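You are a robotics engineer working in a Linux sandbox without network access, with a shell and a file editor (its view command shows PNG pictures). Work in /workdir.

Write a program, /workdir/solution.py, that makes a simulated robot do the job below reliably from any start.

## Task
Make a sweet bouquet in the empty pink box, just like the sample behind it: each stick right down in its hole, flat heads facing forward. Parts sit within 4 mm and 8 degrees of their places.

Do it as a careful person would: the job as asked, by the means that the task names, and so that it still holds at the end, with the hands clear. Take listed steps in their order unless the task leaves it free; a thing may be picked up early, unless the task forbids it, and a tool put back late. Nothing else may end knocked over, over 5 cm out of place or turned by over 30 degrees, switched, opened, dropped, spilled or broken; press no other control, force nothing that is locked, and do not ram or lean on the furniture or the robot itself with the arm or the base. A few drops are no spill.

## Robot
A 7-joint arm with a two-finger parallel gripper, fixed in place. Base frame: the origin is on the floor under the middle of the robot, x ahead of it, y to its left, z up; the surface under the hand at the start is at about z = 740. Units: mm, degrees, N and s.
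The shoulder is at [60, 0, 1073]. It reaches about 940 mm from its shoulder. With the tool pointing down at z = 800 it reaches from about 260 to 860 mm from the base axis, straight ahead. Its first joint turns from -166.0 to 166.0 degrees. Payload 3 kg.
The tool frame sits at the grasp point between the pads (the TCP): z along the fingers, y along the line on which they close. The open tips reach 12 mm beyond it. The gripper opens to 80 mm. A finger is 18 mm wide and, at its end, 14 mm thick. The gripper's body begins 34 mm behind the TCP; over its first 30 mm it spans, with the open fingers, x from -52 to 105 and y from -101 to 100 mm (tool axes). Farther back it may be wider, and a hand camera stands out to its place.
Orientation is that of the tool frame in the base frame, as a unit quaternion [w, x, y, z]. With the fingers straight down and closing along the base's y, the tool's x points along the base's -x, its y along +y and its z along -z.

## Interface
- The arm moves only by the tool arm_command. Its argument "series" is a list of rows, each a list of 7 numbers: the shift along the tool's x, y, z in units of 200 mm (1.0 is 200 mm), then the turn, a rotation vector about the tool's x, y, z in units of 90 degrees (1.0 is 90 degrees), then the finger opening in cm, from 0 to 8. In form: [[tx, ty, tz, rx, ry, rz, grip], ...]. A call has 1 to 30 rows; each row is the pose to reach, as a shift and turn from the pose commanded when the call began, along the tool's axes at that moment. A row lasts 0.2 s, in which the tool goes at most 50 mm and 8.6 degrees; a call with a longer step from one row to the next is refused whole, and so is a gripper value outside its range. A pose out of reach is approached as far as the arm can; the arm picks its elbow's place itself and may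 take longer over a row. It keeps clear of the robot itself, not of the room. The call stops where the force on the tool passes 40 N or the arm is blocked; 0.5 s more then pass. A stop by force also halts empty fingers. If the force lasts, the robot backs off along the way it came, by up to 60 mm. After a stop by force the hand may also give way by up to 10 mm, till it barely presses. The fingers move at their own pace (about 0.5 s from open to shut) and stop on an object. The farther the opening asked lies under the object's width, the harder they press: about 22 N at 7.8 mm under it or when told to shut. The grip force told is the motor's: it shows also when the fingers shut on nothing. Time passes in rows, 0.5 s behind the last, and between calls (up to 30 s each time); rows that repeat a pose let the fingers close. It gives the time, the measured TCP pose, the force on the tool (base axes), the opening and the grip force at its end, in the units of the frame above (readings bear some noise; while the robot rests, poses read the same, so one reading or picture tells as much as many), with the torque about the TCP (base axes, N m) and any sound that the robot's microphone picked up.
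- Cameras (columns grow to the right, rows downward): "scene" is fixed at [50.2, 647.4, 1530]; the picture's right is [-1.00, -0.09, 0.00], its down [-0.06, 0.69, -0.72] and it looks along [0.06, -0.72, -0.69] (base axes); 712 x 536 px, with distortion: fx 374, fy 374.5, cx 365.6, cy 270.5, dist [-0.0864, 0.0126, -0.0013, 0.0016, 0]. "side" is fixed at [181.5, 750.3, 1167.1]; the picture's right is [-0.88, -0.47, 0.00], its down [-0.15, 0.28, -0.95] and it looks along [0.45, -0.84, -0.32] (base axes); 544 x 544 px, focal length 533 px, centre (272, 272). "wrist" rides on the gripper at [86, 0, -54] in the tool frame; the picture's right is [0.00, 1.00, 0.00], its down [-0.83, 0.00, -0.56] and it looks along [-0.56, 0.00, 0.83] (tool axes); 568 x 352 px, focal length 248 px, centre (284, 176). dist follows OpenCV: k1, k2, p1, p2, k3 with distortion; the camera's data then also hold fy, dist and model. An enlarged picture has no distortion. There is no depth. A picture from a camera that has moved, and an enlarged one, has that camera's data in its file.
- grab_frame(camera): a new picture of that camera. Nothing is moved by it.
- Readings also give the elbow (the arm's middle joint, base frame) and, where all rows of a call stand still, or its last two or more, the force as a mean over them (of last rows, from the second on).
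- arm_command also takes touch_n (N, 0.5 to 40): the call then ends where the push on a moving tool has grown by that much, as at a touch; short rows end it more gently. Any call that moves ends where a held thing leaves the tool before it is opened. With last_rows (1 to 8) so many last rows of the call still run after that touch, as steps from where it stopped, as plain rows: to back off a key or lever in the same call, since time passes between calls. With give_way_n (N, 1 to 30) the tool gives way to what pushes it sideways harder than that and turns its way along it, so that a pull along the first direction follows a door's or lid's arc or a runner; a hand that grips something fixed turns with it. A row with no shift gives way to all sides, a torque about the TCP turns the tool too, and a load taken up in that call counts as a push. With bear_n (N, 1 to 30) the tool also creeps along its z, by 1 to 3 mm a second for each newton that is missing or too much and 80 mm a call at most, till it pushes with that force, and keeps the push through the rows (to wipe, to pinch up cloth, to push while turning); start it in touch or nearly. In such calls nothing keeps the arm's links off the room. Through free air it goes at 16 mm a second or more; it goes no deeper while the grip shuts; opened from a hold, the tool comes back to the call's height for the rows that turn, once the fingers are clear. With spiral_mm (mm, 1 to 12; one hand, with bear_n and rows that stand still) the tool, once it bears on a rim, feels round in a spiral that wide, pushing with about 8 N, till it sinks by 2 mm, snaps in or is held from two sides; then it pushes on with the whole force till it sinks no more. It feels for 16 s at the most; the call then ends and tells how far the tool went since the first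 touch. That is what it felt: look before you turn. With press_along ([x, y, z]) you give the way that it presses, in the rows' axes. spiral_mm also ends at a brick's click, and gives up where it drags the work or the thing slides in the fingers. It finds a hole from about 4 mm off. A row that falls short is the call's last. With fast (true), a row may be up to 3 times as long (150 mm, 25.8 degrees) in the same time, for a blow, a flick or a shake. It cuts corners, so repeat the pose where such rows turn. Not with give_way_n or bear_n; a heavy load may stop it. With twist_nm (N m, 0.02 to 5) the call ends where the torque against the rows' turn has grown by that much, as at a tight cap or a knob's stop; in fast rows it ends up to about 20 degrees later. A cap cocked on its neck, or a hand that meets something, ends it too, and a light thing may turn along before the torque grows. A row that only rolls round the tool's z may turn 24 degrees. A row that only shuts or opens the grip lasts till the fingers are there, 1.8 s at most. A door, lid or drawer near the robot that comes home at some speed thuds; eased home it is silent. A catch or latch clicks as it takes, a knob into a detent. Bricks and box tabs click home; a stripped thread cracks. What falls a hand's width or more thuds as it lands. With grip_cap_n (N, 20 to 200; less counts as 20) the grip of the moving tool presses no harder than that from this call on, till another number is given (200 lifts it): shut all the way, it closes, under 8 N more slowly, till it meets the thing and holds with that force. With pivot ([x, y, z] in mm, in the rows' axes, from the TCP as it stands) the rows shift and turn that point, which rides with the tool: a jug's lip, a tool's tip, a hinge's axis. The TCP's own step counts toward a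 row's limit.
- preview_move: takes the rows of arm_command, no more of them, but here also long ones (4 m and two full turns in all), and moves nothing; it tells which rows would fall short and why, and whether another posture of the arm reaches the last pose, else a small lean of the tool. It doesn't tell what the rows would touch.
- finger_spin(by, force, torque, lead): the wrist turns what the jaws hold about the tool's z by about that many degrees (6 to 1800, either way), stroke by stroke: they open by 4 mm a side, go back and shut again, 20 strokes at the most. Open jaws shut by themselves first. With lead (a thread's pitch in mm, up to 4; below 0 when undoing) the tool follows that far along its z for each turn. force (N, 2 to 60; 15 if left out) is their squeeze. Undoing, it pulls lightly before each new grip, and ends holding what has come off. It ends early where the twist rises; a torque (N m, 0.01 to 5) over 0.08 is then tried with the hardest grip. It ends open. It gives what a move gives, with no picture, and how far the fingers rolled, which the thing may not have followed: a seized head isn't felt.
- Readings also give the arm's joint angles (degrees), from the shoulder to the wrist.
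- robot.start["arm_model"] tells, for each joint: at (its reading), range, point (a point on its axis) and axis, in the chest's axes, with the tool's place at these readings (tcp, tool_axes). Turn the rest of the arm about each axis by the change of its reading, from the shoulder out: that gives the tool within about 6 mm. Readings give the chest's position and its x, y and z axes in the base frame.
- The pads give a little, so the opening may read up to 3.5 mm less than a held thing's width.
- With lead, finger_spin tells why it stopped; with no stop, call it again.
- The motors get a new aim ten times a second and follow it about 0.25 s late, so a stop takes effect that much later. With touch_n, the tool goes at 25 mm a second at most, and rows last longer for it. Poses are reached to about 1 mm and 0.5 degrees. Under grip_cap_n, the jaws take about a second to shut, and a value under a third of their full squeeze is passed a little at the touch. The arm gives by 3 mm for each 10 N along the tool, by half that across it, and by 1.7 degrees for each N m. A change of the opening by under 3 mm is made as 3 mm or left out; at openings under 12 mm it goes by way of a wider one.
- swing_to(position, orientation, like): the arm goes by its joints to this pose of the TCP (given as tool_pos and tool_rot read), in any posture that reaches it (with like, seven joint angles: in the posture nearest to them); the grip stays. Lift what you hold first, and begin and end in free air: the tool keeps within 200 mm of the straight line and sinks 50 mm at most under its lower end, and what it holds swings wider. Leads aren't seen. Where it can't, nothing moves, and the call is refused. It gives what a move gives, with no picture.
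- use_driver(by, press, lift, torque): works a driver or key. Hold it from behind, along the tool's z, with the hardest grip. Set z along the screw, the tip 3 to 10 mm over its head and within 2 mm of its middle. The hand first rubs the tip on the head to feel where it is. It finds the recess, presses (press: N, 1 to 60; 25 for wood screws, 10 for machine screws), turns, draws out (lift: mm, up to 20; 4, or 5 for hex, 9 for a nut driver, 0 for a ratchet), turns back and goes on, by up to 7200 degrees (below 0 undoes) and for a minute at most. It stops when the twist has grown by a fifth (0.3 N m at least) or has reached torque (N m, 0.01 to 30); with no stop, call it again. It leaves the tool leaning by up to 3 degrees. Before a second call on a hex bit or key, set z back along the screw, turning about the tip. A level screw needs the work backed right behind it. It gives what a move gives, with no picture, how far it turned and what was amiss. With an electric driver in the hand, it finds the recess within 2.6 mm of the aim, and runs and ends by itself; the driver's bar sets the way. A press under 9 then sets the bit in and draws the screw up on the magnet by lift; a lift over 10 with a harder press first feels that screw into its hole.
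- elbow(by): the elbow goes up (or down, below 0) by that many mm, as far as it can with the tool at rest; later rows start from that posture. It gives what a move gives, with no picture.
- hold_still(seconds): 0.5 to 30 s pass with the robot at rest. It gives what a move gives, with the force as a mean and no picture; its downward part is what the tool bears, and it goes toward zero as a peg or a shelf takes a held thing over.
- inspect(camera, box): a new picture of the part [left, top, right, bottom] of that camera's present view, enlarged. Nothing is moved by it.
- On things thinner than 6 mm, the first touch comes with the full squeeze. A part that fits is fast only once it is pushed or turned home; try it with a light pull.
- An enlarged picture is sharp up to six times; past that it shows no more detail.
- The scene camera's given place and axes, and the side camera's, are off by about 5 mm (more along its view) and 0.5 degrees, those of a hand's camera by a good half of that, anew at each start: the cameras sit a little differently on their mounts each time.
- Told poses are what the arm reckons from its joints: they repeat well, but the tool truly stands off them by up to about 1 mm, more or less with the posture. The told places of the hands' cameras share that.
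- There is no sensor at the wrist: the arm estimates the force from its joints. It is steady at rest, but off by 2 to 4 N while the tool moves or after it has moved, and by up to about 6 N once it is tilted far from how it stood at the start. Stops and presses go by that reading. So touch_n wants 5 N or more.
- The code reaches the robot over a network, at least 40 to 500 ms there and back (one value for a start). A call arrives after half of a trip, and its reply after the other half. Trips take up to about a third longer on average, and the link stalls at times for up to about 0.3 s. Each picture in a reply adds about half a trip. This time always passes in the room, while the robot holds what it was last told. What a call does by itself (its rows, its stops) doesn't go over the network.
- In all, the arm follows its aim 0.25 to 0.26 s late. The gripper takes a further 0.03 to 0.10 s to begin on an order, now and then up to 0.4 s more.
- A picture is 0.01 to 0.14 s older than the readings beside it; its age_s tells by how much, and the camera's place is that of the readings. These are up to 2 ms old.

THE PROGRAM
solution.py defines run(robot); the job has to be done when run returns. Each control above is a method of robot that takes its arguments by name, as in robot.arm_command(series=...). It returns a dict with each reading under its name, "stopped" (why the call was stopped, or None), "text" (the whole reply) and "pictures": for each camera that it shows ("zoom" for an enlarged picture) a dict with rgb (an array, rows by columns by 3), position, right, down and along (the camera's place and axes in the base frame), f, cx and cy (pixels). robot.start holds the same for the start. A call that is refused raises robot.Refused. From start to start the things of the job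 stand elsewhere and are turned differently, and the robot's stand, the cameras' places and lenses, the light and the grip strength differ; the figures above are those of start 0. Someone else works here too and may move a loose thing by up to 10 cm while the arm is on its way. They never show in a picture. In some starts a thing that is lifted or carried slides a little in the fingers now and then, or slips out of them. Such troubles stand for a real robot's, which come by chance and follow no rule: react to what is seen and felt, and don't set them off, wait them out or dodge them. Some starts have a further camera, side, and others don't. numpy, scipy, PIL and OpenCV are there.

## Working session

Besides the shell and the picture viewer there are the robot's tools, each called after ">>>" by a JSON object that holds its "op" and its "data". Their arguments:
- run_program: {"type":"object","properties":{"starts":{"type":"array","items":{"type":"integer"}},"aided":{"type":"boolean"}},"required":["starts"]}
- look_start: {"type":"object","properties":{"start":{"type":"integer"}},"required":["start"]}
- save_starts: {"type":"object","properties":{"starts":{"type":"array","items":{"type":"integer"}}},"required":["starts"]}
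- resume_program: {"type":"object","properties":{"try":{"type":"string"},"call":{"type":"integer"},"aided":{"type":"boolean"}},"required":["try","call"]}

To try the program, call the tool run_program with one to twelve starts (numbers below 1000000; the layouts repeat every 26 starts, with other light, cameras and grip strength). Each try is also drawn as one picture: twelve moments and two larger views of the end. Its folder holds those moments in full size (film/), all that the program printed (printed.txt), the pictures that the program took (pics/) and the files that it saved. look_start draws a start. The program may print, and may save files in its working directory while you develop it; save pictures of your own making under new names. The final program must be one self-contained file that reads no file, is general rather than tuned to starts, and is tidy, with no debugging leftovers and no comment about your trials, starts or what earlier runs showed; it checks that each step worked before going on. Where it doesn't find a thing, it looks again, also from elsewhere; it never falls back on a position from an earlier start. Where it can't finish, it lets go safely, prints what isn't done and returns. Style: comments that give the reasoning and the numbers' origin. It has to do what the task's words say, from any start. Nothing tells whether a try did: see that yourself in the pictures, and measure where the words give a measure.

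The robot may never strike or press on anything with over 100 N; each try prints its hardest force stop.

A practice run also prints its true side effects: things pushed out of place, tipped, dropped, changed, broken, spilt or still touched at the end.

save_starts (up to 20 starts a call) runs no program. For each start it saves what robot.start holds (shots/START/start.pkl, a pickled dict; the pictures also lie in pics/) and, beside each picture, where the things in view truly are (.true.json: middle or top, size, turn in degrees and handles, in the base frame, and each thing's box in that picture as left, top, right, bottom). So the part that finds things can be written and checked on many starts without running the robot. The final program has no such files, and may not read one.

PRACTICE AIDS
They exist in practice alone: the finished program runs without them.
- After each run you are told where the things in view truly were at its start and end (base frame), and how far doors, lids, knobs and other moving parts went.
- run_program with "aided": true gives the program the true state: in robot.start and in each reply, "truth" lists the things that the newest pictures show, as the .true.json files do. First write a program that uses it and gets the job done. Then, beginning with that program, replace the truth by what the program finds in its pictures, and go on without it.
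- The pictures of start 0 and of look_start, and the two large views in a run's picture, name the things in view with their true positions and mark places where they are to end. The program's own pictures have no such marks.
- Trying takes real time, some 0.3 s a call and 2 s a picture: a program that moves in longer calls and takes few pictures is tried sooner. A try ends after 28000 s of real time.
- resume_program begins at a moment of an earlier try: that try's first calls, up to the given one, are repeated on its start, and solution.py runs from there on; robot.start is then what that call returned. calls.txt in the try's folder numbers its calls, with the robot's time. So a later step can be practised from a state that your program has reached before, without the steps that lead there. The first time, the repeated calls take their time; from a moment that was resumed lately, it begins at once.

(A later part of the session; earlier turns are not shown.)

```bash
cd /workdir && cp -r src v/src_ctx14 && cat src/a_geom.py src/b_arm.py src/c_things.py
```

```text
import functools
import itertools
from collections import Counter

import cv2
import numpy as np
from scipy import ndimage
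from scipy.optimize import least_squares
from scipy.spatial import cKDTree
from scipy.spatial.transform import Rotation

# ---------------------------------------------------------------- geometry

EX, EY, EZ = np.eye(3)
DOWN = np.diag([-1.0, 1.0, -1.0])       # fingers down, closing along the base's y


def unit(v):
    v = np.asarray(v, float)
    return v / np.maximum(np.linalg.norm(v, axis=-1, keepdims=True), 1e-9)


def turn(vector):
    """Rotation matrix of a rotation vector in degrees."""
    return Rotation.from_rotvec(vector, degrees=True).as_matrix()


def turn_of(matrix):
    return Rotation.from_matrix(matrix).as_rotvec(degrees=True)


def pose(rot=None, pos=(0, 0, 0)):
    """4x4 pose; takes stacks of rotations and places as well."""
    rot = np.eye(3) if rot is None else np.asarray(rot, float)
    pos = np.asarray(pos, float)
    out = np.zeros(np.broadcast_shapes(rot.shape[:-2], pos.shape[:-1]) + (4, 4))
    out[..., :3, :3], out[..., :3, 3], out[..., 3, 3] = rot, pos, 1
    return out


def inverse(t):
    rot = np.swapaxes(t[..., :3, :3], -1, -2)
    return pose(rot, -(rot @ t[..., :3, 3:])[..., 0])


def carry(t, points):
    """Points given in the frame t (or in each of a stack), in the frame that t is given in."""
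    origin = t[:3, 3] if t.ndim == 2 else t[:, None, :3, 3]
    return np.asarray(points, float) @ np.swapaxes(t[..., :3, :3], -1, -2) + origin


def shifted(t, by):
    return pose(t[..., :3, :3], t[..., :3, 3] + by)


def backed(tool, by):
    """A tool pose drawn back along its fingers."""
    return shifted(tool, -by * tool[..., :3, 2])


def frame_of(z, y, origin=(0, 0, 0)):
    """The frame with this z axis whose y axis is nearest to the given one."""
    z, x = np.broadcast_arrays(unit(z), unit(np.cross(y, z)))
    return pose(np.stack([x, np.cross(z, x), z], -1), origin)


def angle_between(a, b):
    return np.degrees(np.arccos(np.clip((unit(a) * unit(b)).sum(-1), -1, 1)))


def heading(v):
    return np.degrees(np.arctan2(v[..., 1], v[..., 0]))


def wrap(degrees, period=360):
    return (degrees + period / 2) % period - period / 2


def swing(a, b):
    """The shortest rotation that takes direction a to direction b."""
    return turn(unit(np.cross(a, b)) * np.asarray(angle_between(a, b))[..., None])


def lean_and_yaw(rot):
    """A tool orientation as a yaw about the vertical, then a lean (rotation vector)."""
    lean = swing(-EZ, rot[..., :, 2])
    return turn_of(lean), heading(-(np.swapaxes(lean, -1, -2) @ rot)[..., :, 0])


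def difference(a, b):
    """How far two poses are apart, in mm and in degrees."""
    return np.linalg.norm((a - b)[:3, 3]), np.linalg.norm(turn_of(a[:3, :3].T @ b[:3, :3]))


def between(a, b, share):
    return pose(turn(share * turn_of(b[:3, :3] @ a[:3, :3].T)) @ a[:3, :3], (a + share * (b - a))[:3, 3])


def lattice(*axes):
    return np.stack(np.meshgrid(*axes, indexing="ij"), -1).reshape(-1, len(axes))


def span(low, high, step):
    return np.linspace(low, high, max(2, int(np.ceil((high - low) / step)) + 1))


# ---------------------------------------------------------------- the arm

class Kinematics:
    """The arm's model as the robot tells it, for many postures at once."""

    def __init__(self, start):
        model = start["arm_model"]
        chest = pose(np.array(start["chest axes"]).T, start["chest position"])
        self.at = np.array(model["at"])
        self.low, self.high = np.array(model["range"]).T
        self.points = carry(chest, model["point"])
        self.axes = unit(np.array(model["axis"]) @ chest[:3, :3].T)
        self.tool = chest @ pose(np.array(model["tool_axes"]).T, model["tcp"])
        self.cross = [np.cross(np.eye(3), axis) for axis in self.axes]

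    def forward(self, q):
        """Tool poses, and a point on and the direction of each joint's axis."""
        rot, pos = np.tile(np.eye(3), (len(q), 1, 1)), np.zeros((len(q), 3))
        points, axes = [], []
        for i, k in enumerate(self.cross):
            a = np.radians(q[:, i] - self.at[i])[:, None, None]
            points.append(rot @ self.points[i] + pos)
            axes.append(rot @ self.axes[i])
            rot = rot @ (np.eye(3) + np.sin(a) * k + (1 - np.cos(a)) * (k @ k))
            pos = points[-1] - rot @ self.points[i]
        return pose(rot, pos) @ self.tool, np.stack(points, 1), np.stack(axes, 1)

    def solve(self, goals, q, steps=4):
        """Damped steps from the postures q toward the goals. All but the last two also
        unroll the upper arm, which lifts the elbow. Gives the postures and what is left."""
        q = np.array(q, float)
        for step in range(steps + 1):
            tool, points, axes = self.forward(q)
            spin = turn_of(goals[:, :3, :3] @ np.swapaxes(tool[:, :3, :3], 1, 2))
            miss = np.c_[(goals - tool)[:, :3, 3] / 300, np.radians(spin)]
            if step == steps:
                return q, 300 * np.linalg.norm(miss, axis=1)
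            jac = np.concatenate([np.cross(axes, tool[:, None, :3, 3] - points) / 300, axes], 2)
            pull = np.zeros_like(q)
            pull[:, 2] = -0.1 * np.radians(q[:, 2]) * (step < steps - 2)
            normal = np.swapaxes(jac, 1, 2) @ jac + 1e-3 * np.eye(6)
            rest = miss - (pull[:, None] @ jac)[:, 0]
            change = np.degrees(pull + (jac @ np.linalg.solve(normal, rest[..., None]))[..., 0])
            change /= np.maximum(1, np.abs(change).max(1, keepdims=True) / 25)
            q = np.clip(q + change, self.low, self.high)

    def posture(self, goals):
        """The elbow-up posture for each tool pose, and how many degrees it keeps from the
        joints' limits (below zero where the pose is out of reach)."""
        bearing = heading(goals[:, :3, 3] - 210 * goals[:, :3, 2] - self.points[0])
        roll = bearing - lean_and_yaw(goals[:, :3, :3])[1]
        middle = (self.low[6] + self.high[6]) / 2
        q = np.tile([0.0, 20, 0, 105, 0, 55, 0], (len(goals), 1))
        q[:, 0], q[:, 6] = bearing, middle + wrap(roll - middle)
        q, miss = self.solve(goals, q, 14)
        return q, np.where(miss < 1, self.slack(q), -1)

    def slack(self, q):
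        """The degrees left to the nearest limit. The arm is stretched with its elbow at 27 and may
        jam beyond that; there the reach that is left counts, a millimetre as a degree and a half.
        For arm parts of 327 and 393 mm, that reach is 178 mm times one less the cosine."""
        bend = q[:, 3] - 27
        stretch = np.minimum(bend, 1 + 1.5 * 178 * (1 - np.cos(np.radians(bend))))
        return np.minimum(np.minimum(q - self.low, self.high - q).min(1), stretch)

    def track(self, q, goals):
        """The postures in which the robot passes these poses from the posture q on, or None if
        it falls short. It takes the least joint steps, so its elbow wanders."""
        postures = [q]
        for goal in goals:
            q, miss = self.solve(goal[None], postures[-1][None], 2)
            if miss[0] > 3:
                return None
            postures.append(q[0])
        return np.array(postures[1:])


class Arm:
    """Moves the tool to poses in the base frame and keeps track of the commanded pose."""

    def __init__(self, robot):
        self.robot = robot
        self.model = Kinematics(robot.start)
        self.reading = robot.start
        self.aim = self.measured()
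        self.opening = 80.0
        self.load = None

    def measured(self):
        w, x, y, z = self.reading["tool_rot"]
        return pose(Rotation.from_quat([x, y, z, w]).as_matrix(), self.reading["tool_pos"])

    def joints(self):
        return np.array(self.reading["joint angles"], float)

    def width(self):
        return self.reading["gripper_width"]

    def span(self):
        """How far apart the fingers are or are about to be."""
        return max(self.opening, self.width())

    def holds(self):
        """The pads give a little, so a held thing reads up to 3.5 mm narrower than it is."""
        return bool(self.load) and max(self.load.width - 4, 1) < self.width() < self.load.width + 4

    def grip(self, opening):
        self.opening = min(opening, 80.0)
        self.follow([self.aim])

    def rows(self, poses):
        local = inverse(self.aim) @ np.asarray(poses)
        grip = np.full(len(local), self.opening / 10)
        return np.c_[local[:, :3, 3] / 200, turn_of(local[:, :3, :3]) / 90, grip].tolist()

    def path(self, start, goal, step=40.0, degrees=7.0):
        """Poses along a straight line, eased at both ends. Lean and yaw change evenly, the
        yaw that way round which keeps the last joint inside its range."""
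        ends = np.array([start, goal])
        lean, yaw = lean_and_yaw(ends[:, :3, :3])
        change = wrap(yaw[1] - yaw[0])
        shift = goal[:3, 3] - start[:3, 3]
        if np.abs(turn_of(start[:3, :3].T @ goal[:3, :3])).max() > 5 or np.linalg.norm(shift) > 80:
            q = self.model.posture(ends)[0]
            wanted = (q[1, 0] - q[0, 0]) - (q[1, 6] - q[0, 6])
            change = wanted + wrap(change - wanted)
        count = max(np.linalg.norm(shift) / step, (np.linalg.norm(lean[1] - lean[0]) + abs(change)) / degrees)
        ramp = np.arange(np.ceil(count) + 2) + 1
        s = np.cumsum(np.minimum(np.minimum(ramp, ramp[::-1]), 3))[:, None]
        s = s / s[-1]
        rot = turn(lean[0] + s * (lean[1] - lean[0])) @ turn((yaw[0] + s * change) * EZ) @ DOWN
        return pose(rot, start[:3, 3] + s * shift)

    def follow(self, poses, **options):
        """Runs through the poses; tells whether the last one was reached. After a stop, or
        a row that fell short, the robot counts on from about where the tool stands. What is
        wrong with that guess is worked off over the next readings, each good to 0.5 mm."""
        for first in range(0, len(poses), 30):
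            part = poses[first:first + 30]
            self.reading = self.robot.arm_command(series=self.rows(part), **options)
            short = any(key.startswith("out of reach") for key in self.reading)
            if self.reading["stopped"] or short:
                self.aim = self.measured()
                return False
            self.aim = between(part[-1], self.measured(), 0.35)
        return True

    def move(self, goal, step=40.0, **options):
        return self.follow(self.path(self.aim, goal, step), **options)

    def settle(self):
        """Lifts the elbow again, if it has wandered far from the posture that was planned for."""
        if np.abs(self.model.posture(self.aim[None])[0] - self.joints()).max() > 30:
            before = self.joints()  # DEV
            self.reading = self.robot.elbow(by=300)
            self.aim = between(self.aim, self.measured(), 0.35)
            log("      settle", np.abs(self.model.posture(self.aim[None])[0] - before).max(), np.abs(self.model.posture(self.aim[None])[0] - self.joints()).max())  # DEV

    def swing(self, goal, posture):
        x, y, z, w = Rotation.from_matrix(goal[:3, :3]).as_quat().tolist()
        self.reading = self.robot.swing_to(position=goal[:3, 3].tolist(), orientation=[w, x, y, z], like=posture.tolist())
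        self.aim = self.measured()

    def touch(self, goal, force, step=3.0):
        """Goes toward a pose till the push has grown by `force`. A stop takes 0.25 s, in which
        rows of 3 mm go 4 mm. The force reading wanders, so a stop counts only if it comes
        again at the same place."""
        for _ in range(4):
            start, way = self.aim, unit((goal - self.aim)[:3, 3])
            if self.move(goal, step, touch_n=force):
                return
            gained = (self.aim - start)[:3, 3] @ way
            self.aim = pose(goal[:3, :3], start[:3, 3] + gained * way)      # a touch ends on the row's line
            if gained < 3 or difference(self.aim, goal)[0] < 3 or self.load and not self.holds():
                return
            log("      stop", difference(goal, self.measured())[0], np.array(self.reading["contact_force"]))  # DEV


# ---------------------------------------------------------------- the things of the job
# All sizes are in mm and were measured on the kit itself in enlarged pictures.

TABLE_Z = 740.0             # told; the calibration on the box refines it
REACH = 1020.0              # from the base's axis; nothing farther off can be fetched
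STICK_RADIUS = 2.25
TIP_RADIUS = 1.7
HOLE_DEPTH = 30.0
PLINTH_HEIGHT = 34.0        # the sample stands on one
MOUTH_RADIUS = 5.2          # the holes are countersunk
PLAY = 2.6                  # degrees by which a stick can lean toward each side of its square hole


def ring(rx, rz, count=32):
    a = np.arange(count) * 2 * np.pi / count
    return np.c_[rx * np.cos(a), np.zeros(count), rz * np.sin(a)]


def both_faces(points, half):
    return np.r_[points + half * EY, points - half * EY]


def ball_head():
    k = np.arange(300) + 0.5            # a golden-angle spiral covers a sphere evenly
    z = 1 - k / 150
    return [13.6 * np.c_[np.sqrt(1 - z * z) * np.cos(2.4 * k), np.sqrt(1 - z * z) * np.sin(2.4 * k), z]]


def swirl_head():
    layers = [(20, 0), (20, 3), (19.2, 5), (17, 6), (11, 6), (4, 6)]
    return [np.vstack([both_faces(ring(r, r, int(2.4 * r)), half) for r, half in layers])]


def toffee_head():
    """A pillow: full thickness in the middle, flat at the seams."""
    u, v = lattice(span(-1, 1, 0.25), span(-1, 1, 0.15)).T
    half = 0.5 + 6.5 * np.sqrt(1 - u ** 2) * (1 - v ** 2) ** 0.8
    x, z = u * (15.5 + v ** 2), 28.5 * v
    return [np.r_[np.c_[x, half, z], np.c_[x, -half, z]]]


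def star_head():
    """Five kites round the middle."""
    kite = np.array([[0, 0, 0], [-7, 0, 9.7], [0, 0, 24.2], [7, 0, 9.7], [0, 0, 0]])
    kite = np.vstack([kite[:-1] + s * np.diff(kite, axis=0) for s in (0, 0.33, 0.67)])
    return [np.r_[kite, both_faces(kite, 6)] @ turn(72 * k * EY) for k in range(5)]


def bow_head():
    loops = [ring(10, 9, 20) + side * 12.5 * EX for side in (-1, 1)]
    return [np.r_[loop, both_faces(loop, 6.5)] for loop in loops] + [both_faces(ring(4, 7, 8), 8)]


class Kind:
    """A sort of sweet. Its frame is in the middle of the head: z up the stick, y out of the
    flat face. `reach` is the way from there to the stick's tip; the head is given as convex
    parts."""

    def __init__(self, name, colours, reach, parts):
        self.name, self.colours, self.reach, self.parts = name, colours, reach, parts
        head = np.vstack(parts)
        self.head = head[np.unique(np.round(head / 4), axis=0, return_index=True)[1]]
        self.half = np.abs(head).max(0)
        self.tip = -reach * EZ
        self.neck = -head[:, 2].min()
        stick = span(-reach + STICK_RADIUS, -self.neck, 4)[:, None] * EZ
        # the whole sweet as small balls (x, y, z, radius), for clearances
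        self.body = np.r_[np.c_[self.head, np.full(len(self.head), 0.3)],
                          np.c_[stick, np.full(len(stick), STICK_RADIUS)]]


BALL = Kind("ball", ("red", "yellow", "green", "purple"), 64.5, ball_head())
SWIRL = Kind("swirl", ("blue", "pink"), 100.0, swirl_head())
BOW = Kind("bow", ("pink",), 46.0, bow_head())
TOFFEE = Kind("toffee", ("orange",), 141.5, toffee_head())
STAR = Kind("star", ("gold",), 140.0, star_head())
KINDS = (BALL, SWIRL, BOW, TOFFEE, STAR)
SORTS = [(kind, colour) for kind in KINDS for colour in kind.colours]


class Holder:
    """A block with holes. Its frame is in the middle of its top, with -y to the front. A
    hole's frame is in its mouth, with z out of it and y as the holder's."""

    def __init__(self, name, size, holes, shade):
        self.name, self.size, self.shade = name, np.array(size, float), shade
        self.holes = np.array([pose(turn(fan * EY), (x, y, 0)) for x, y, fan in holes])
        self.pose = None

    def seat(self, hole, kind):
        """The pose of a sweet that stands right down in a hole and faces forward."""
        return self.pose @ self.holes[hole] @ pose(pos=(kind.reach - HOLE_DEPTH) * EZ)

    def rows(self):
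        """The holes row by row, from the front."""
        return [list(row) for _, row in itertools.groupby(range(len(self.holes)), lambda hole: self.holes[hole, 1, 3])]

    def distance(self, points):
        """Signed distance from the block."""
        local = (points - self.pose[:3, 3]) @ self.pose[:3, :3] + self.size[2] / 2 * EZ
        return box_distance(np.abs(local) - self.size / 2)

    def corners(self):
        """The four lower corners, then the four upper ones."""
        x, y, z = self.size
        return carry(self.pose, lattice([-z, 0], [-y / 2, y / 2], [-x / 2, x / 2])[:, ::-1])

    def may_hide(self, point, eye):
        """False if both lie outside the same face."""
        local = carry(inverse(self.pose), [point, eye]) + self.size[2] / 2 * EZ
        return not ((local.min(0) > self.size / 2) | (local.max(0) < -self.size / 2)).any()

    def outline(self, step=6.0):
        """Points along the top's rim, with their outward normals."""
        points, normals = [], []
        for axis, side in itertools.product((0, 1), (-1, 1)):
            along = span(-self.size[1 - axis] / 2, self.size[1 - axis] / 2, step)[:, None]
            normal = side * np.eye(3)[axis]
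            points.append(normal * self.size / 2 + along * np.eye(3)[1 - axis])
            normals.append(np.tile(normal, (len(along), 1)))
        return np.vstack(points), np.vstack(normals)


def box_distance(excess):
    """Signed distance from a box, given by how much each coordinate passes its half size."""
    axes = np.moveaxis(excess, -1, 0)
    return np.sqrt(sum(np.maximum(axis, 0) ** 2 for axis in axes)) + np.minimum(functools.reduce(np.maximum, axes), 0)


def bouquet_box(name, upright=0.0):
    """Each hole as x, y and the angle by which it fans out sideways (the sample's sticks)."""
    rows = {-48: [(0, 0)], -16: [(0, 0), (38, 7), (76, 14)], 16: [(20, 4), (60, 12)],
            47: [(0, 0), (38, 8.7), (76, 17)]}
    holes = sorted({(side * x, y, side * fan or upright) for y, row in rows.items() for x, fan in row
                    for side in (-1, 1)}, key=lambda hole: (hole[1], hole[0]))
    return Holder(name, (210, 132, 45), holes, "white")


def stand():
    holes = [(x, y, 0) for y in (-61.7, 0, 61.7) for x in (-74, 0, 74)]
    return Holder("stand", (190, 160, 36), holes, "dark")


def plinth(sample):
    block = Holder("plinth", (236, 158, PLINTH_HEIGHT), [], "wood")
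    block.pose = shifted(sample.pose, -sample.size[2] * EZ)
    return block


class Sweet:
    def __init__(self, kind, colour, place, holder=None, hole=None):
        self.kind, self.colour, self.pose = kind, colour, place
        self.holder, self.hole = holder, hole       # where its stick is in, if anywhere
        self.quality, self.seen_close = 0.0, False
        self.fault = 0.0        # how badly it stands in its hole: over 1 is worth a pinch, over 1.5 is wrong
        self.doubted = False    # one picture has missed it here, but a closer look did not

    def __str__(self):
        return f"{self.colour} {self.kind.name}"

    def shade(self):
        return "ribbon" if self.kind is BOW and abs(self.pose[2, 1]) > 0.5 else self.colour

    def body(self):
        return np.c_[carry(self.pose, self.kind.body[:, :3]), self.kind.body[:, 3]]


# The hand as boxes in the tool frame (lower and upper corner): the told sizes, and the rest
# as pictures of the hand show it. A finger's y counts from its pad.
FINGER = np.array([((-9, 0, -8), (9, 14, 12)),
                   ((-10.5, 4, -18), (10.5, 21, -8)),
                   ((-10.5, 8, -34), (10.5, 27, -18))], float)
PALM = np.array([((-22, -103, -120), (22, 105, -34)),       # body and its cable
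                 ((-52, -25, -84), (-22, 25, -40)),         # block on the body's back
                 ((68, -14, -78), (106, 14, -35)),          # camera
                 ((22, -7, -96), (72, 7, -56)),             # its bracket
                 ((-33, -50, -100), (33, 50, -65)),         # flange
                 ((10, -80, -145), (80, -10, -100))], float)    # knob on the last link


def box_points(boxes, step):
    """Points over boxes, their corners among them."""
    return np.vstack([lattice(*[span(*ends, step) for ends in box.T]) for box in boxes])
```

```bash
cd /workdir && cat src/d_view.py src/e_find.py
```

```text
# ---------------------------------------------------------------- pictures

# Colours are told by two log ratios, a = log(red / green) and b = log(green / blue), taken
# relative to the table's wood, which removes the light's strength and the camera's cast.
# Each entry is the range of a and of b that the stuff shows between gloss and shadow.
SHADES = {
    "wood": (-0.09, 0.09, -0.13, 0.24),
    "red": (0.45, 1.60, -0.44, -0.08),
    "pink": (-0.03, 0.80, -0.72, -0.36),
    "purple": (0.00, 0.50, -1.50, -0.76),
    "blue": (-1.30, -0.27, -1.40, -0.60),
    "green": (-1.40, -0.45, -0.20, 0.80),
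    "orange": (0.19, 0.75, -0.06, 1.90),
    "yellow": (-0.35, 0.02, 0.32, 2.20),
    "gold": (-0.35, 0.33, 0.36, 2.20),
    "white": (-0.28, -0.07, -0.45, -0.22),
    "dark": (-0.10, 0.22, -0.36, 0.10),
}
GREY = np.array([-0.19, -0.33])
COLOURS = [colour for colour in SHADES if any(colour in kind.colours for kind in KINDS)]
ALIKE = ({"yellow", "gold"}, {"gold", "orange"}, {"red", "orange"}, {"purple", "pink"})    # in gloss or at rims
# the wrist camera in the tool frame, as told: right, down, along; place
MOUNT = pose(unit([[0, 1, 0], [-0.829, 0, -0.559], [-0.559, 0, 0.829]]).T, [86, 0, -54])


def alike(colour, other):
    return colour == other or {colour, other} in ALIKE


def disc(radius):
    size = 2 * max(1, int(round(radius))) + 1
    return cv2.getStructuringElement(cv2.MORPH_ELLIPSE, (size, size))


def widened(mask, radius):
    return np.uint8(cv2.distanceTransform(np.uint8(mask == 0), cv2.DIST_L2, 5) <= radius)


def fill_hull(mask, pixels):
    hull = cv2.convexHull(np.clip(pixels, -3000, 3000).round().astype(np.int32))
    cv2.fillConvexPoly(mask, hull, 1)


class Camera:
    """What is learnt about the wrist camera in this start."""

    def __init__(self, picture):
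        self.f, self.centre = picture["f"], np.array([picture["cx"], picture["cy"]])
        self.size = np.array(picture["rgb"].shape[1::-1])
        self.error = np.eye(4)      # its true pose in the frame of its told pose
        self.calibrated = False
        self.wood = None            # a, b and log brightness of the table


class View:
    def __init__(self, picture, camera, opening, load=None):
        self.camera, self.rgb, self.f = camera, picture["rgb"], picture["f"]
        axes = np.array([picture["right"], picture["down"], picture["along"]]).T
        self.told = pose(Rotation.from_matrix(axes).as_matrix(), picture["position"])
        self.tool = self.told @ inverse(MOUNT)
        self.centre = np.array([picture["cx"], picture["cy"]]) - 0.5     # pixels count from 0
        self.size = np.array(self.rgb.shape[1::-1])
        self.hidden = np.zeros(self.rgb.shape[:2], np.uint8)
        for box, side in itertools.product(FINGER, (-1, 1)):
            corners = (box_points([box], 99) + opening / 2 * EY) * (1, side, 1)
            fill_hull(self.hidden, self.project(carry(self.tool, corners)))
        self.fingers = self.hidden.copy()
        if load:
            kind = load.sweet.kind
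            for part in (1.2 * kind.head, lattice([-4, 4], [-4, 4], [0, -kind.reach - 3])):
                fill_hull(self.hidden, self.project(carry(self.tool @ load.grip, part)))
        self.log = np.log(cv2.GaussianBlur(self.rgb.astype(np.float32), (0, 0), 0.8) + 8)
        red, green, blue = np.moveaxis(self.log, -1, 0)
        tone = np.dstack([red - green, green - blue, self.log.max(-1)])
        # wood is the commonest warm colour; only its brightness changes between pictures
        middle, spread = ((0.27, 0.45), (0.15, 0.2)) if camera.wood is None else (camera.wood[:2], 0.08)
        woody = (np.abs(tone[..., :2] - middle) < spread).all(-1)
        if camera.wood is None:
            camera.wood = np.median(tone[woody], 0) if woody.any() else np.array([*middle, 5.0])
        light = np.median(tone[woody, 2]) if woody.mean() > 0.05 else camera.wood[2]
        self.tone = tone - np.array([*camera.wood[:2], light], np.float32)
        self.masks = {}

    @property
    def pose(self):
        return self.told @ self.camera.error

    @property
    def eye(self):
        return self.pose[:3, 3]

    def project(self, points, place=None):
        place = self.pose if place is None else place
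        local = (points - place[:3, 3]) @ place[:3, :3]
        return self.centre + self.f * local[..., :2] / np.maximum(local[..., 2:], 1)

    def scale(self, points):
        """Pixels for each mm at these points."""
        return self.f / np.maximum((points - self.eye) @ self.pose[:3, 2], 1)

    def rays(self, pixels):
        flat = (pixels - self.centre) / self.f
        return unit(np.concatenate([flat, np.ones_like(flat[..., :1])], -1) @ self.pose[:3, :3].T)

    def sample(self, image, pixels, outside=0):
        """Values of an image between its pixels; takes any shape of pixel array."""
        flat = pixels.reshape(-1, 2)
        padded = np.resize(flat, (-(-len(flat) // 1024) or 1, 1024, 2)).astype(np.float32)
        values = cv2.remap(np.asarray(image, np.float32), padded, None, cv2.INTER_LINEAR,
                           borderValue=(outside,) * 4)
        return values.reshape(-1, *image.shape[2:])[:len(flat)].reshape(pixels.shape[:-1] + image.shape[2:])

    def across(self, image, pixels, normals, reach):
        """Profiles of an image across a line, in half pixels, and their places."""
        offsets = np.arange(-np.ceil(2 * reach), np.ceil(2 * reach) + 1) / 2
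        return self.sample(image, pixels[:, None] + offsets[:, None] * normals[:, None]), offsets

    def frames(self, point, margin=0.0):
        """Whether a point lies in the picture, or within `margin` mm of it."""
        ahead = (point - self.eye) @ self.pose[:3, 2] > 30
        return ahead and (np.abs(self.project(point) - self.size / 2) < self.size / 2 + margin * self.scale(point)).all()

    def shows(self, pixels):
        """Whether pixels lie in the picture and are not hidden by the hand."""
        return self.sample(self.hidden, pixels, outside=1) < 0.01

    def mask(self, shade):
        if shade not in self.masks:
            a, b, light = np.moveaxis(self.tone, -1, 0)
            a0, a1, b0, b1 = SHADES[shade]
            found = (a > a0) & (a < a1) & (b > b0) & (b < b1)
            if shade == "gold":         # a star's facet may mirror the lamp and turn pale
                found |= (a < -0.1) & (b > -0.1) & (light > 0.25)
            elif shade == "orange":     # a star's shaded facets lie just above this line
                found &= b < 0.2 + 2.5 * a
            elif shade == "pink":       # pale pink lies near grey; pale red just above it
                found &= b < GREY[1] - 0.2 * (a - GREY[0])
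            elif shade == "wood":       # the grain of both woods runs along this line
                found &= (light > -0.8) & (b > 1.45 * a - 0.11)
            elif shade == "white":
                found &= light > -0.25
            elif shade == "dark":
                found &= (light < -0.1) & (b < 1.45 * a - 0.11)
            self.masks[shade] = found.astype(np.uint8)
        return self.masks[shade]

    def any_of(self, shades):
        return np.max([self.mask(shade) for shade in shades], 0)

    def patch(self, colour, scale):
        """A colour's mask with the gaps closed that gloss and a wrapper's print leave. Of a
        lying bow only the knot is pink; its hollow loops are whatever is dim beside that."""
        key = colour, min(int({"orange": 6, "ribbon": 4}.get(colour, 1.5) * scale) + 1, 40)
        if key not in self.masks:
            if colour == "ribbon":
                dim = widened(self.mask("pink"), 24 * scale) > self.any_of(("wood", "white"))
                found = self.mask("pink") | dim & (self.tone[..., 2] < -0.2)
            else:
                found = self.mask(colour)
            self.masks[key] = 1 - widened(1 - widened(found, key[1]), key[1])
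        return self.masks[key]


def plan_view(views, shades, cells):
    """For points on a level: in how many views each shows one of the shades, and is seen at all."""
    hits, seen = np.zeros(cells.shape[:-1]), np.zeros(cells.shape[:-1])
    for view in views:
        pixels = view.project(cells)
        shown = view.shows(pixels)
        hits += shown * view.sample(view.any_of(shades), pixels)
        seen += shown
    return hits, seen


def level_grid(centre, half, step, z):
    axis = np.arange(-half, half + step / 2, step)
    y, x = np.meshgrid(centre[1] + axis, centre[0] + axis, indexing="ij")
    return np.dstack([x, y, np.full_like(x, z)])


# ---------------------------------------------------------------- finding the table and the blocks

class Table:
    """The table top as far as it has been seen. A wall may stand at any edge but the one
    toward the robot, and whatever else hides the wood for good counts as a pillar of the
    instruction card's height and lean, as that is the only tall thing about."""

    STEP, HALF = 5.0, 1300.0
    PILLAR_HEIGHT = 310.0
    PILLAR_LEAN = np.tan(np.radians(26))    # the card leans back by 30 degrees

    def __init__(self, views, z):
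        self.z = z
        self.cells = level_grid((0, 0), self.HALF, self.STEP, z)
        self.hits, self.seen = plan_view(views, ["wood"], self.cells)
        wood = cv2.morphologyEx((self.hits > 0.6 * self.seen).astype(np.uint8), cv2.MORPH_OPEN, disc(4))
        self.found = wood.sum() * self.STEP ** 2 > 300 ** 2
        if not self.found:
            return
        parts, count = ndimage.label(cv2.dilate(wood, disc(12)))
        wood &= parts == np.argmax(ndimage.sum(wood, parts, range(count + 1)))
        # the true rim of the wood, not that of the pictures, lines up with the table's axes
        rim = (cv2.dilate(wood, disc(1)) > wood) & (cv2.erode(np.uint8(self.seen > 0), disc(6)) > 0)
        rim = self.cells[rim] + np.random.default_rng(0).uniform(-2.5, 2.5, (rim.sum(), 3))

        def sharpness(yaw):
            along = rim @ turn(yaw * EZ)[:, :2] + 2 * self.HALF
            return sum((np.bincount((column / 6).astype(int)) ** 2).sum() for column in along.T)

        self.axes = turn(max(np.arange(0, 90, 0.5), key=sharpness) * EZ)
        along = self.cells[wood > 0] @ self.axes[:, :2]
        self.edges, self.walls = [], []
        for axis, side in itertools.product((0, 1), (-1, 1)):
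            # the outermost 100 cells are left out: a strip of 500 by 5 mm
            edge = (side * self.axes[:, axis], np.sort(side * along[:, axis])[-100] + self.STEP)
            self.edges.append(edge)
            if edge[1] > 0:
                self.walls.append(edge)
        self.set_pillars([], [])

    def inside(self, points):
        """Distance from the nearest edge, below zero off the table."""
        return np.min([offset - points @ normal for normal, offset in self.edges], 0)

    def set_pillars(self, holders, sweets):
        """Patches under 60 mm across are sweets or their shadows, and are known better, as
        the blocks are. Wood that is not joined to the rest is a picture on the card."""
        free = cv2.morphologyEx(np.uint8(self.hits > 0.2 * self.seen + 0.3), cv2.MORPH_OPEN, disc(2))
        for holder in holders:
            free |= holder.distance(self.cells + (holder.pose[2, 3] - self.z) * EZ) < 20
        for sweet in sweets:
            free |= np.linalg.norm((self.cells - sweet.pose[:3, 3])[..., :2], axis=-1) < sweet.kind.half.max()
        parts, count = ndimage.label(free)
        covered = (parts != np.argmax(ndimage.sum(free, parts, range(count + 1)))) & (self.inside(self.cells) > -25)
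        self.pillars = cv2.morphologyEx(covered.astype(np.uint8), cv2.MORPH_OPEN, disc(6))
        self.to_pillar = self.STEP * (ndimage.distance_transform_edt(1 - self.pillars)
                                      - ndimage.distance_transform_edt(self.pillars))

    def pillar_distance(self, points):
        index = (points[..., 1::-1].reshape(-1, 2).T + self.HALF) / self.STEP
        return ndimage.map_coordinates(self.to_pillar, index, order=1, mode="nearest").reshape(points.shape[:-1])

    def distance(self, points):
        """Distance from the pillars and from the walls, which stand 20 mm off the edges."""
        height = points[..., 2] - self.z
        to_robot = min(self.edges, key=lambda edge: edge[1])[0]
        level = self.pillar_distance(points + (self.PILLAR_LEAN * height)[..., None] * to_robot)
        nearest = box_distance(np.stack([level / np.hypot(1, self.PILLAR_LEAN), height - self.PILLAR_HEIGHT], -1))
        for normal, offset in self.walls:
            nearest = np.minimum(nearest, offset + 10 - points @ normal)
        return nearest


def search_holder(holder, views, top):
    """Likely poses of a block, the best first: its top shows its shade, the band round it
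    does not. Sweets may hide either, so they count for neither."""
    step, band = 3.0, 5
    cells = level_grid(np.mean([view.tool[:2, 3] for view in views], 0), 810, step, top)
    hits, seen = plan_view(views, [holder.shade], cells)
    seen = seen - plan_view(views, COLOURS, cells)[0]
    evidence = ((2 * hits - seen) / np.maximum(seen, 1)).astype(np.float32)
    inner = tuple(int(n) // 2 * 2 + 1 for n in holder.size[:2] / step)
    outer = tuple(n + 2 * band for n in inner)
    middle = (len(cells) - 1) / 2
    best, best_yaw = np.full(evidence.shape, -9.0), np.zeros(evidence.shape)
    for yaw in range(0, 180, 3):
        warp = cv2.getRotationMatrix2D((middle, middle), yaw, 1)
        upright = cv2.warpAffine(evidence, warp, evidence.shape)
        within, around = (cv2.boxFilter(upright, -1, size, normalize=False) for size in (inner, outer))
        score = within / np.prod(inner) - (around - within) / (np.prod(outer) - np.prod(inner))
        score = cv2.warpAffine(score, warp, evidence.shape, flags=cv2.INTER_LINEAR | cv2.WARP_INVERSE_MAP)
        best_yaw[score > best] = yaw
        best = np.maximum(best, score)
    found = []
    while best.max() > 0.8 and len(found) < 5:      # a clean block scores 2
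        at = np.unravel_index(best.argmax(), best.shape)
        found.append(pose(turn(best_yaw[at] * EZ), cells[at]))
        best[np.linalg.norm(cells - cells[at], axis=-1) < 110] = -9
    return found


def hole_contrast(holder, place, views):
    """For each hole, how much darker it looks than the top round it (log of the ratio)."""
    mouths = carry(place, holder.holes[:, :3, 3])[:, None]
    circle = ring(1, 1, 12)[:, [0, 2, 1]]
    total, count = np.zeros(len(mouths)), np.zeros(len(mouths))
    for view in views:
        inner, outer = (view.project(mouths + radius * circle) for radius in (3, 9))
        shown = view.shows(outer).all(1)
        light = view.tone[..., 2]
        total += shown * (np.median(view.sample(light, outer), 1) - view.sample(light, inner).mean(1))
        count += shown
    return total / np.maximum(count, 1)


def snap_to_holes(holder, place, views, reach=21):
    """The pose near `place`, or turned half round, at which the holes look darkest."""
    shifts = lattice(span(-reach, reach, 1.5), span(-reach, reach, 1.5), [0])
    starts = place @ pose(turn(np.r_[-6:7:2, 174:187:2][:, None] * EZ))
    mouths = carry(starts, holder.holes[:, :3, 3])[:, None] + shifts[:, None]
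    score = np.zeros(mouths.shape[:2])
    for view in views:
        if view.frames(place[:3, 3]):
            scale, light = view.scale(place[:3, 3]), view.tone[..., 2]
            spot = cv2.GaussianBlur(light, (0, 0), 7 * scale) - cv2.GaussianBlur(light, (0, 0), 2.5 * scale)
            spot *= widened(view.hidden | view.any_of(COLOURS), 6 * scale) == 0
            score += view.sample(np.clip(spot, 0, 0.15), view.project(mouths)).mean(-1)
    start, shift = np.unravel_index(score.argmax(), score.shape)
    return shifted(starts[start], shifts[shift])


def slope(profiles):
    return ndimage.gaussian_filter1d(profiles, 1.5, axis=1, order=1, mode="nearest")


def peaks(scores, offsets):
    """The place of each row's highest value, between the samples, and that value."""
    best = scores[:, 1:-1].argmax(1) + 1
    a, b, c = (scores[np.arange(len(scores)), best + k] for k in (-1, 0, 1))
    between = np.clip(0.25 * (c - a) / np.maximum(2 * b - a - c, 1e-9), -0.5, 0.5)
    return offsets[best] + between, np.where((b >= a) & (b >= c), b, 0)


def normals_of(view, points, tangents, outward):
    """Normals in the picture of a line through the points, on the side of `outward`."""
    pixels = view.project(points)
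    normals = unit((view.project(points + tangents) - pixels)[:, ::-1] * [1, -1])
    return normals * np.sign((normals * (view.project(points + outward) - pixels)).sum(1, keepdims=True))


def holder_edges(holder, view, reach, holes):
    """Finds the rims of the top and of the holes within `reach` mm of where they are
    expected. Gives the model's points, the pixels found, the rims' normals there and which
    belong to holes. Then, for the rims that face along the block's x and along its y, which
    of the points found are theirs and how many are in view."""
    points, outward = holder.outline()
    if holder.shade == "dark":      # a dark top has no rim to see against its own dark side
        away = (outward * (carry(inverse(holder.pose), view.eye) - points)).sum(1) < 0
        points, outward = points[away], outward[away]
    spokes = np.tile(ring(1, 1, 20)[:, [0, 2, 1]], (len(holes), 1))
    is_hole = np.arange(len(points) + len(spokes)) >= len(points)
    points = np.r_[points, np.repeat(holder.holes[holes, :3, 3], 20, 0) + MOUTH_RADIUS * spokes]
    faces = np.abs(np.r_[outward, spokes][:, :2]) > 0.9
    outward = np.r_[outward, spokes] @ holder.pose[:3, :3].T
    places = carry(holder.pose, points)
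    pixels, normals = view.project(places), normals_of(view, places, np.cross(outward, EZ), outward)
    scale = min(view.scale(holder.pose[:3, 3]), 10)
    # blue tells white from wood best, and green the two woods
    light, offsets = view.across(view.rgb[..., 2 if holder.shade == "white" else 1], pixels, normals,
                                 reach * scale + 1)
    rise = slope(light) / (light.mean(1, keepdims=True) + 8)
    rise[~is_hole] *= -1 if holder.shade == "white" else 1
    rise[is_hole] *= np.abs(offsets) < 1.8 * scale + 0.5        # not as far as the bore
    shift, strength = peaks(rise, offsets)
    sweets = view.any_of(COLOURS) > (holder.shade == "white") * view.mask("pink")     # pink stripes
    clear = view.across(1.0 - (sweets | view.hidden), pixels, normals, offsets[-1] + 1)[0].min(1) > 0.5
    good = clear & (strength > 0.012)
    found = points[good], (pixels + shift[:, None] * normals)[good], normals[good], is_hole[good]
    return found, faces[good], faces[clear].sum(0)


def fit_holder(holder, views, reaches=(4, 2, 1.5), free=None, calibrate=False, known=False):
    """Refines a block's pose by its rims, and with `calibrate` its height and the camera's
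    mount too. Gives the share of the rims in view that then lie within 0.6 mm, or within
    2.5 mm as long as the mount is only told; None if too little is in view to tell. It is the
    share of the worse direction, since a block that has slid still fits along the slide. One
    that is `known` stays where it was as far as the views leave that open."""
    camera, share = views[0].camera, 0.0
    tolerance = 0.6 if calibrate or camera.calibrated else 2.5
    for reach in reaches:
        holes = [] if reach > 4 else range(len(holder.holes)) if free is None else free
        found, faces, counts = zip(*[holder_edges(holder, view, reach, list(holes)) for view in views])
        faces, counts = np.vstack(faces), sum(counts)
        if len(faces) < 25:
            return 0.0 if counts.sum() > 70 else None

        def moved(x):
            place = holder.pose @ pose(turn(x[2] * EZ), (x[0], x[1], x[5] if calibrate else 0))
            return place, camera.error @ pose(turn(x[9:]), x[6:9]) if calibrate else camera.error

        def misses(x):
            """x[3] and x[4] take up what blur adds to the top and to the holes all round."""
            place, error = moved(x)
            return np.concatenate([
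                (((view.project(carry(place, points), view.told @ error) - pixels) * normals).sum(1)
                 + np.where(is_hole, x[4], x[3])) / view.scale(place[:3, 3])
                for view, (points, pixels, normals, is_hole) in zip(views, found)])

        weights = np.array([0.01, 0.01, 0.01, 1, 1, 0.1, 0.02, 0.02, 0.02, 0.1, 0.1, 0.1])[:12 if calibrate else 5]
        if known:
            weights[:3] = 0.3, 0.3, 1
        fit = least_squares(lambda x: np.r_[misses(x), weights * x], 0 * weights, loss="cauchy", f_scale=reach / 5)
        share = ((faces[np.abs(misses(fit.x)) < tolerance].sum(0) + 3) / (counts + 3)).min()
        holder.pose, camera.error = moved(fit.x)
    return share
```

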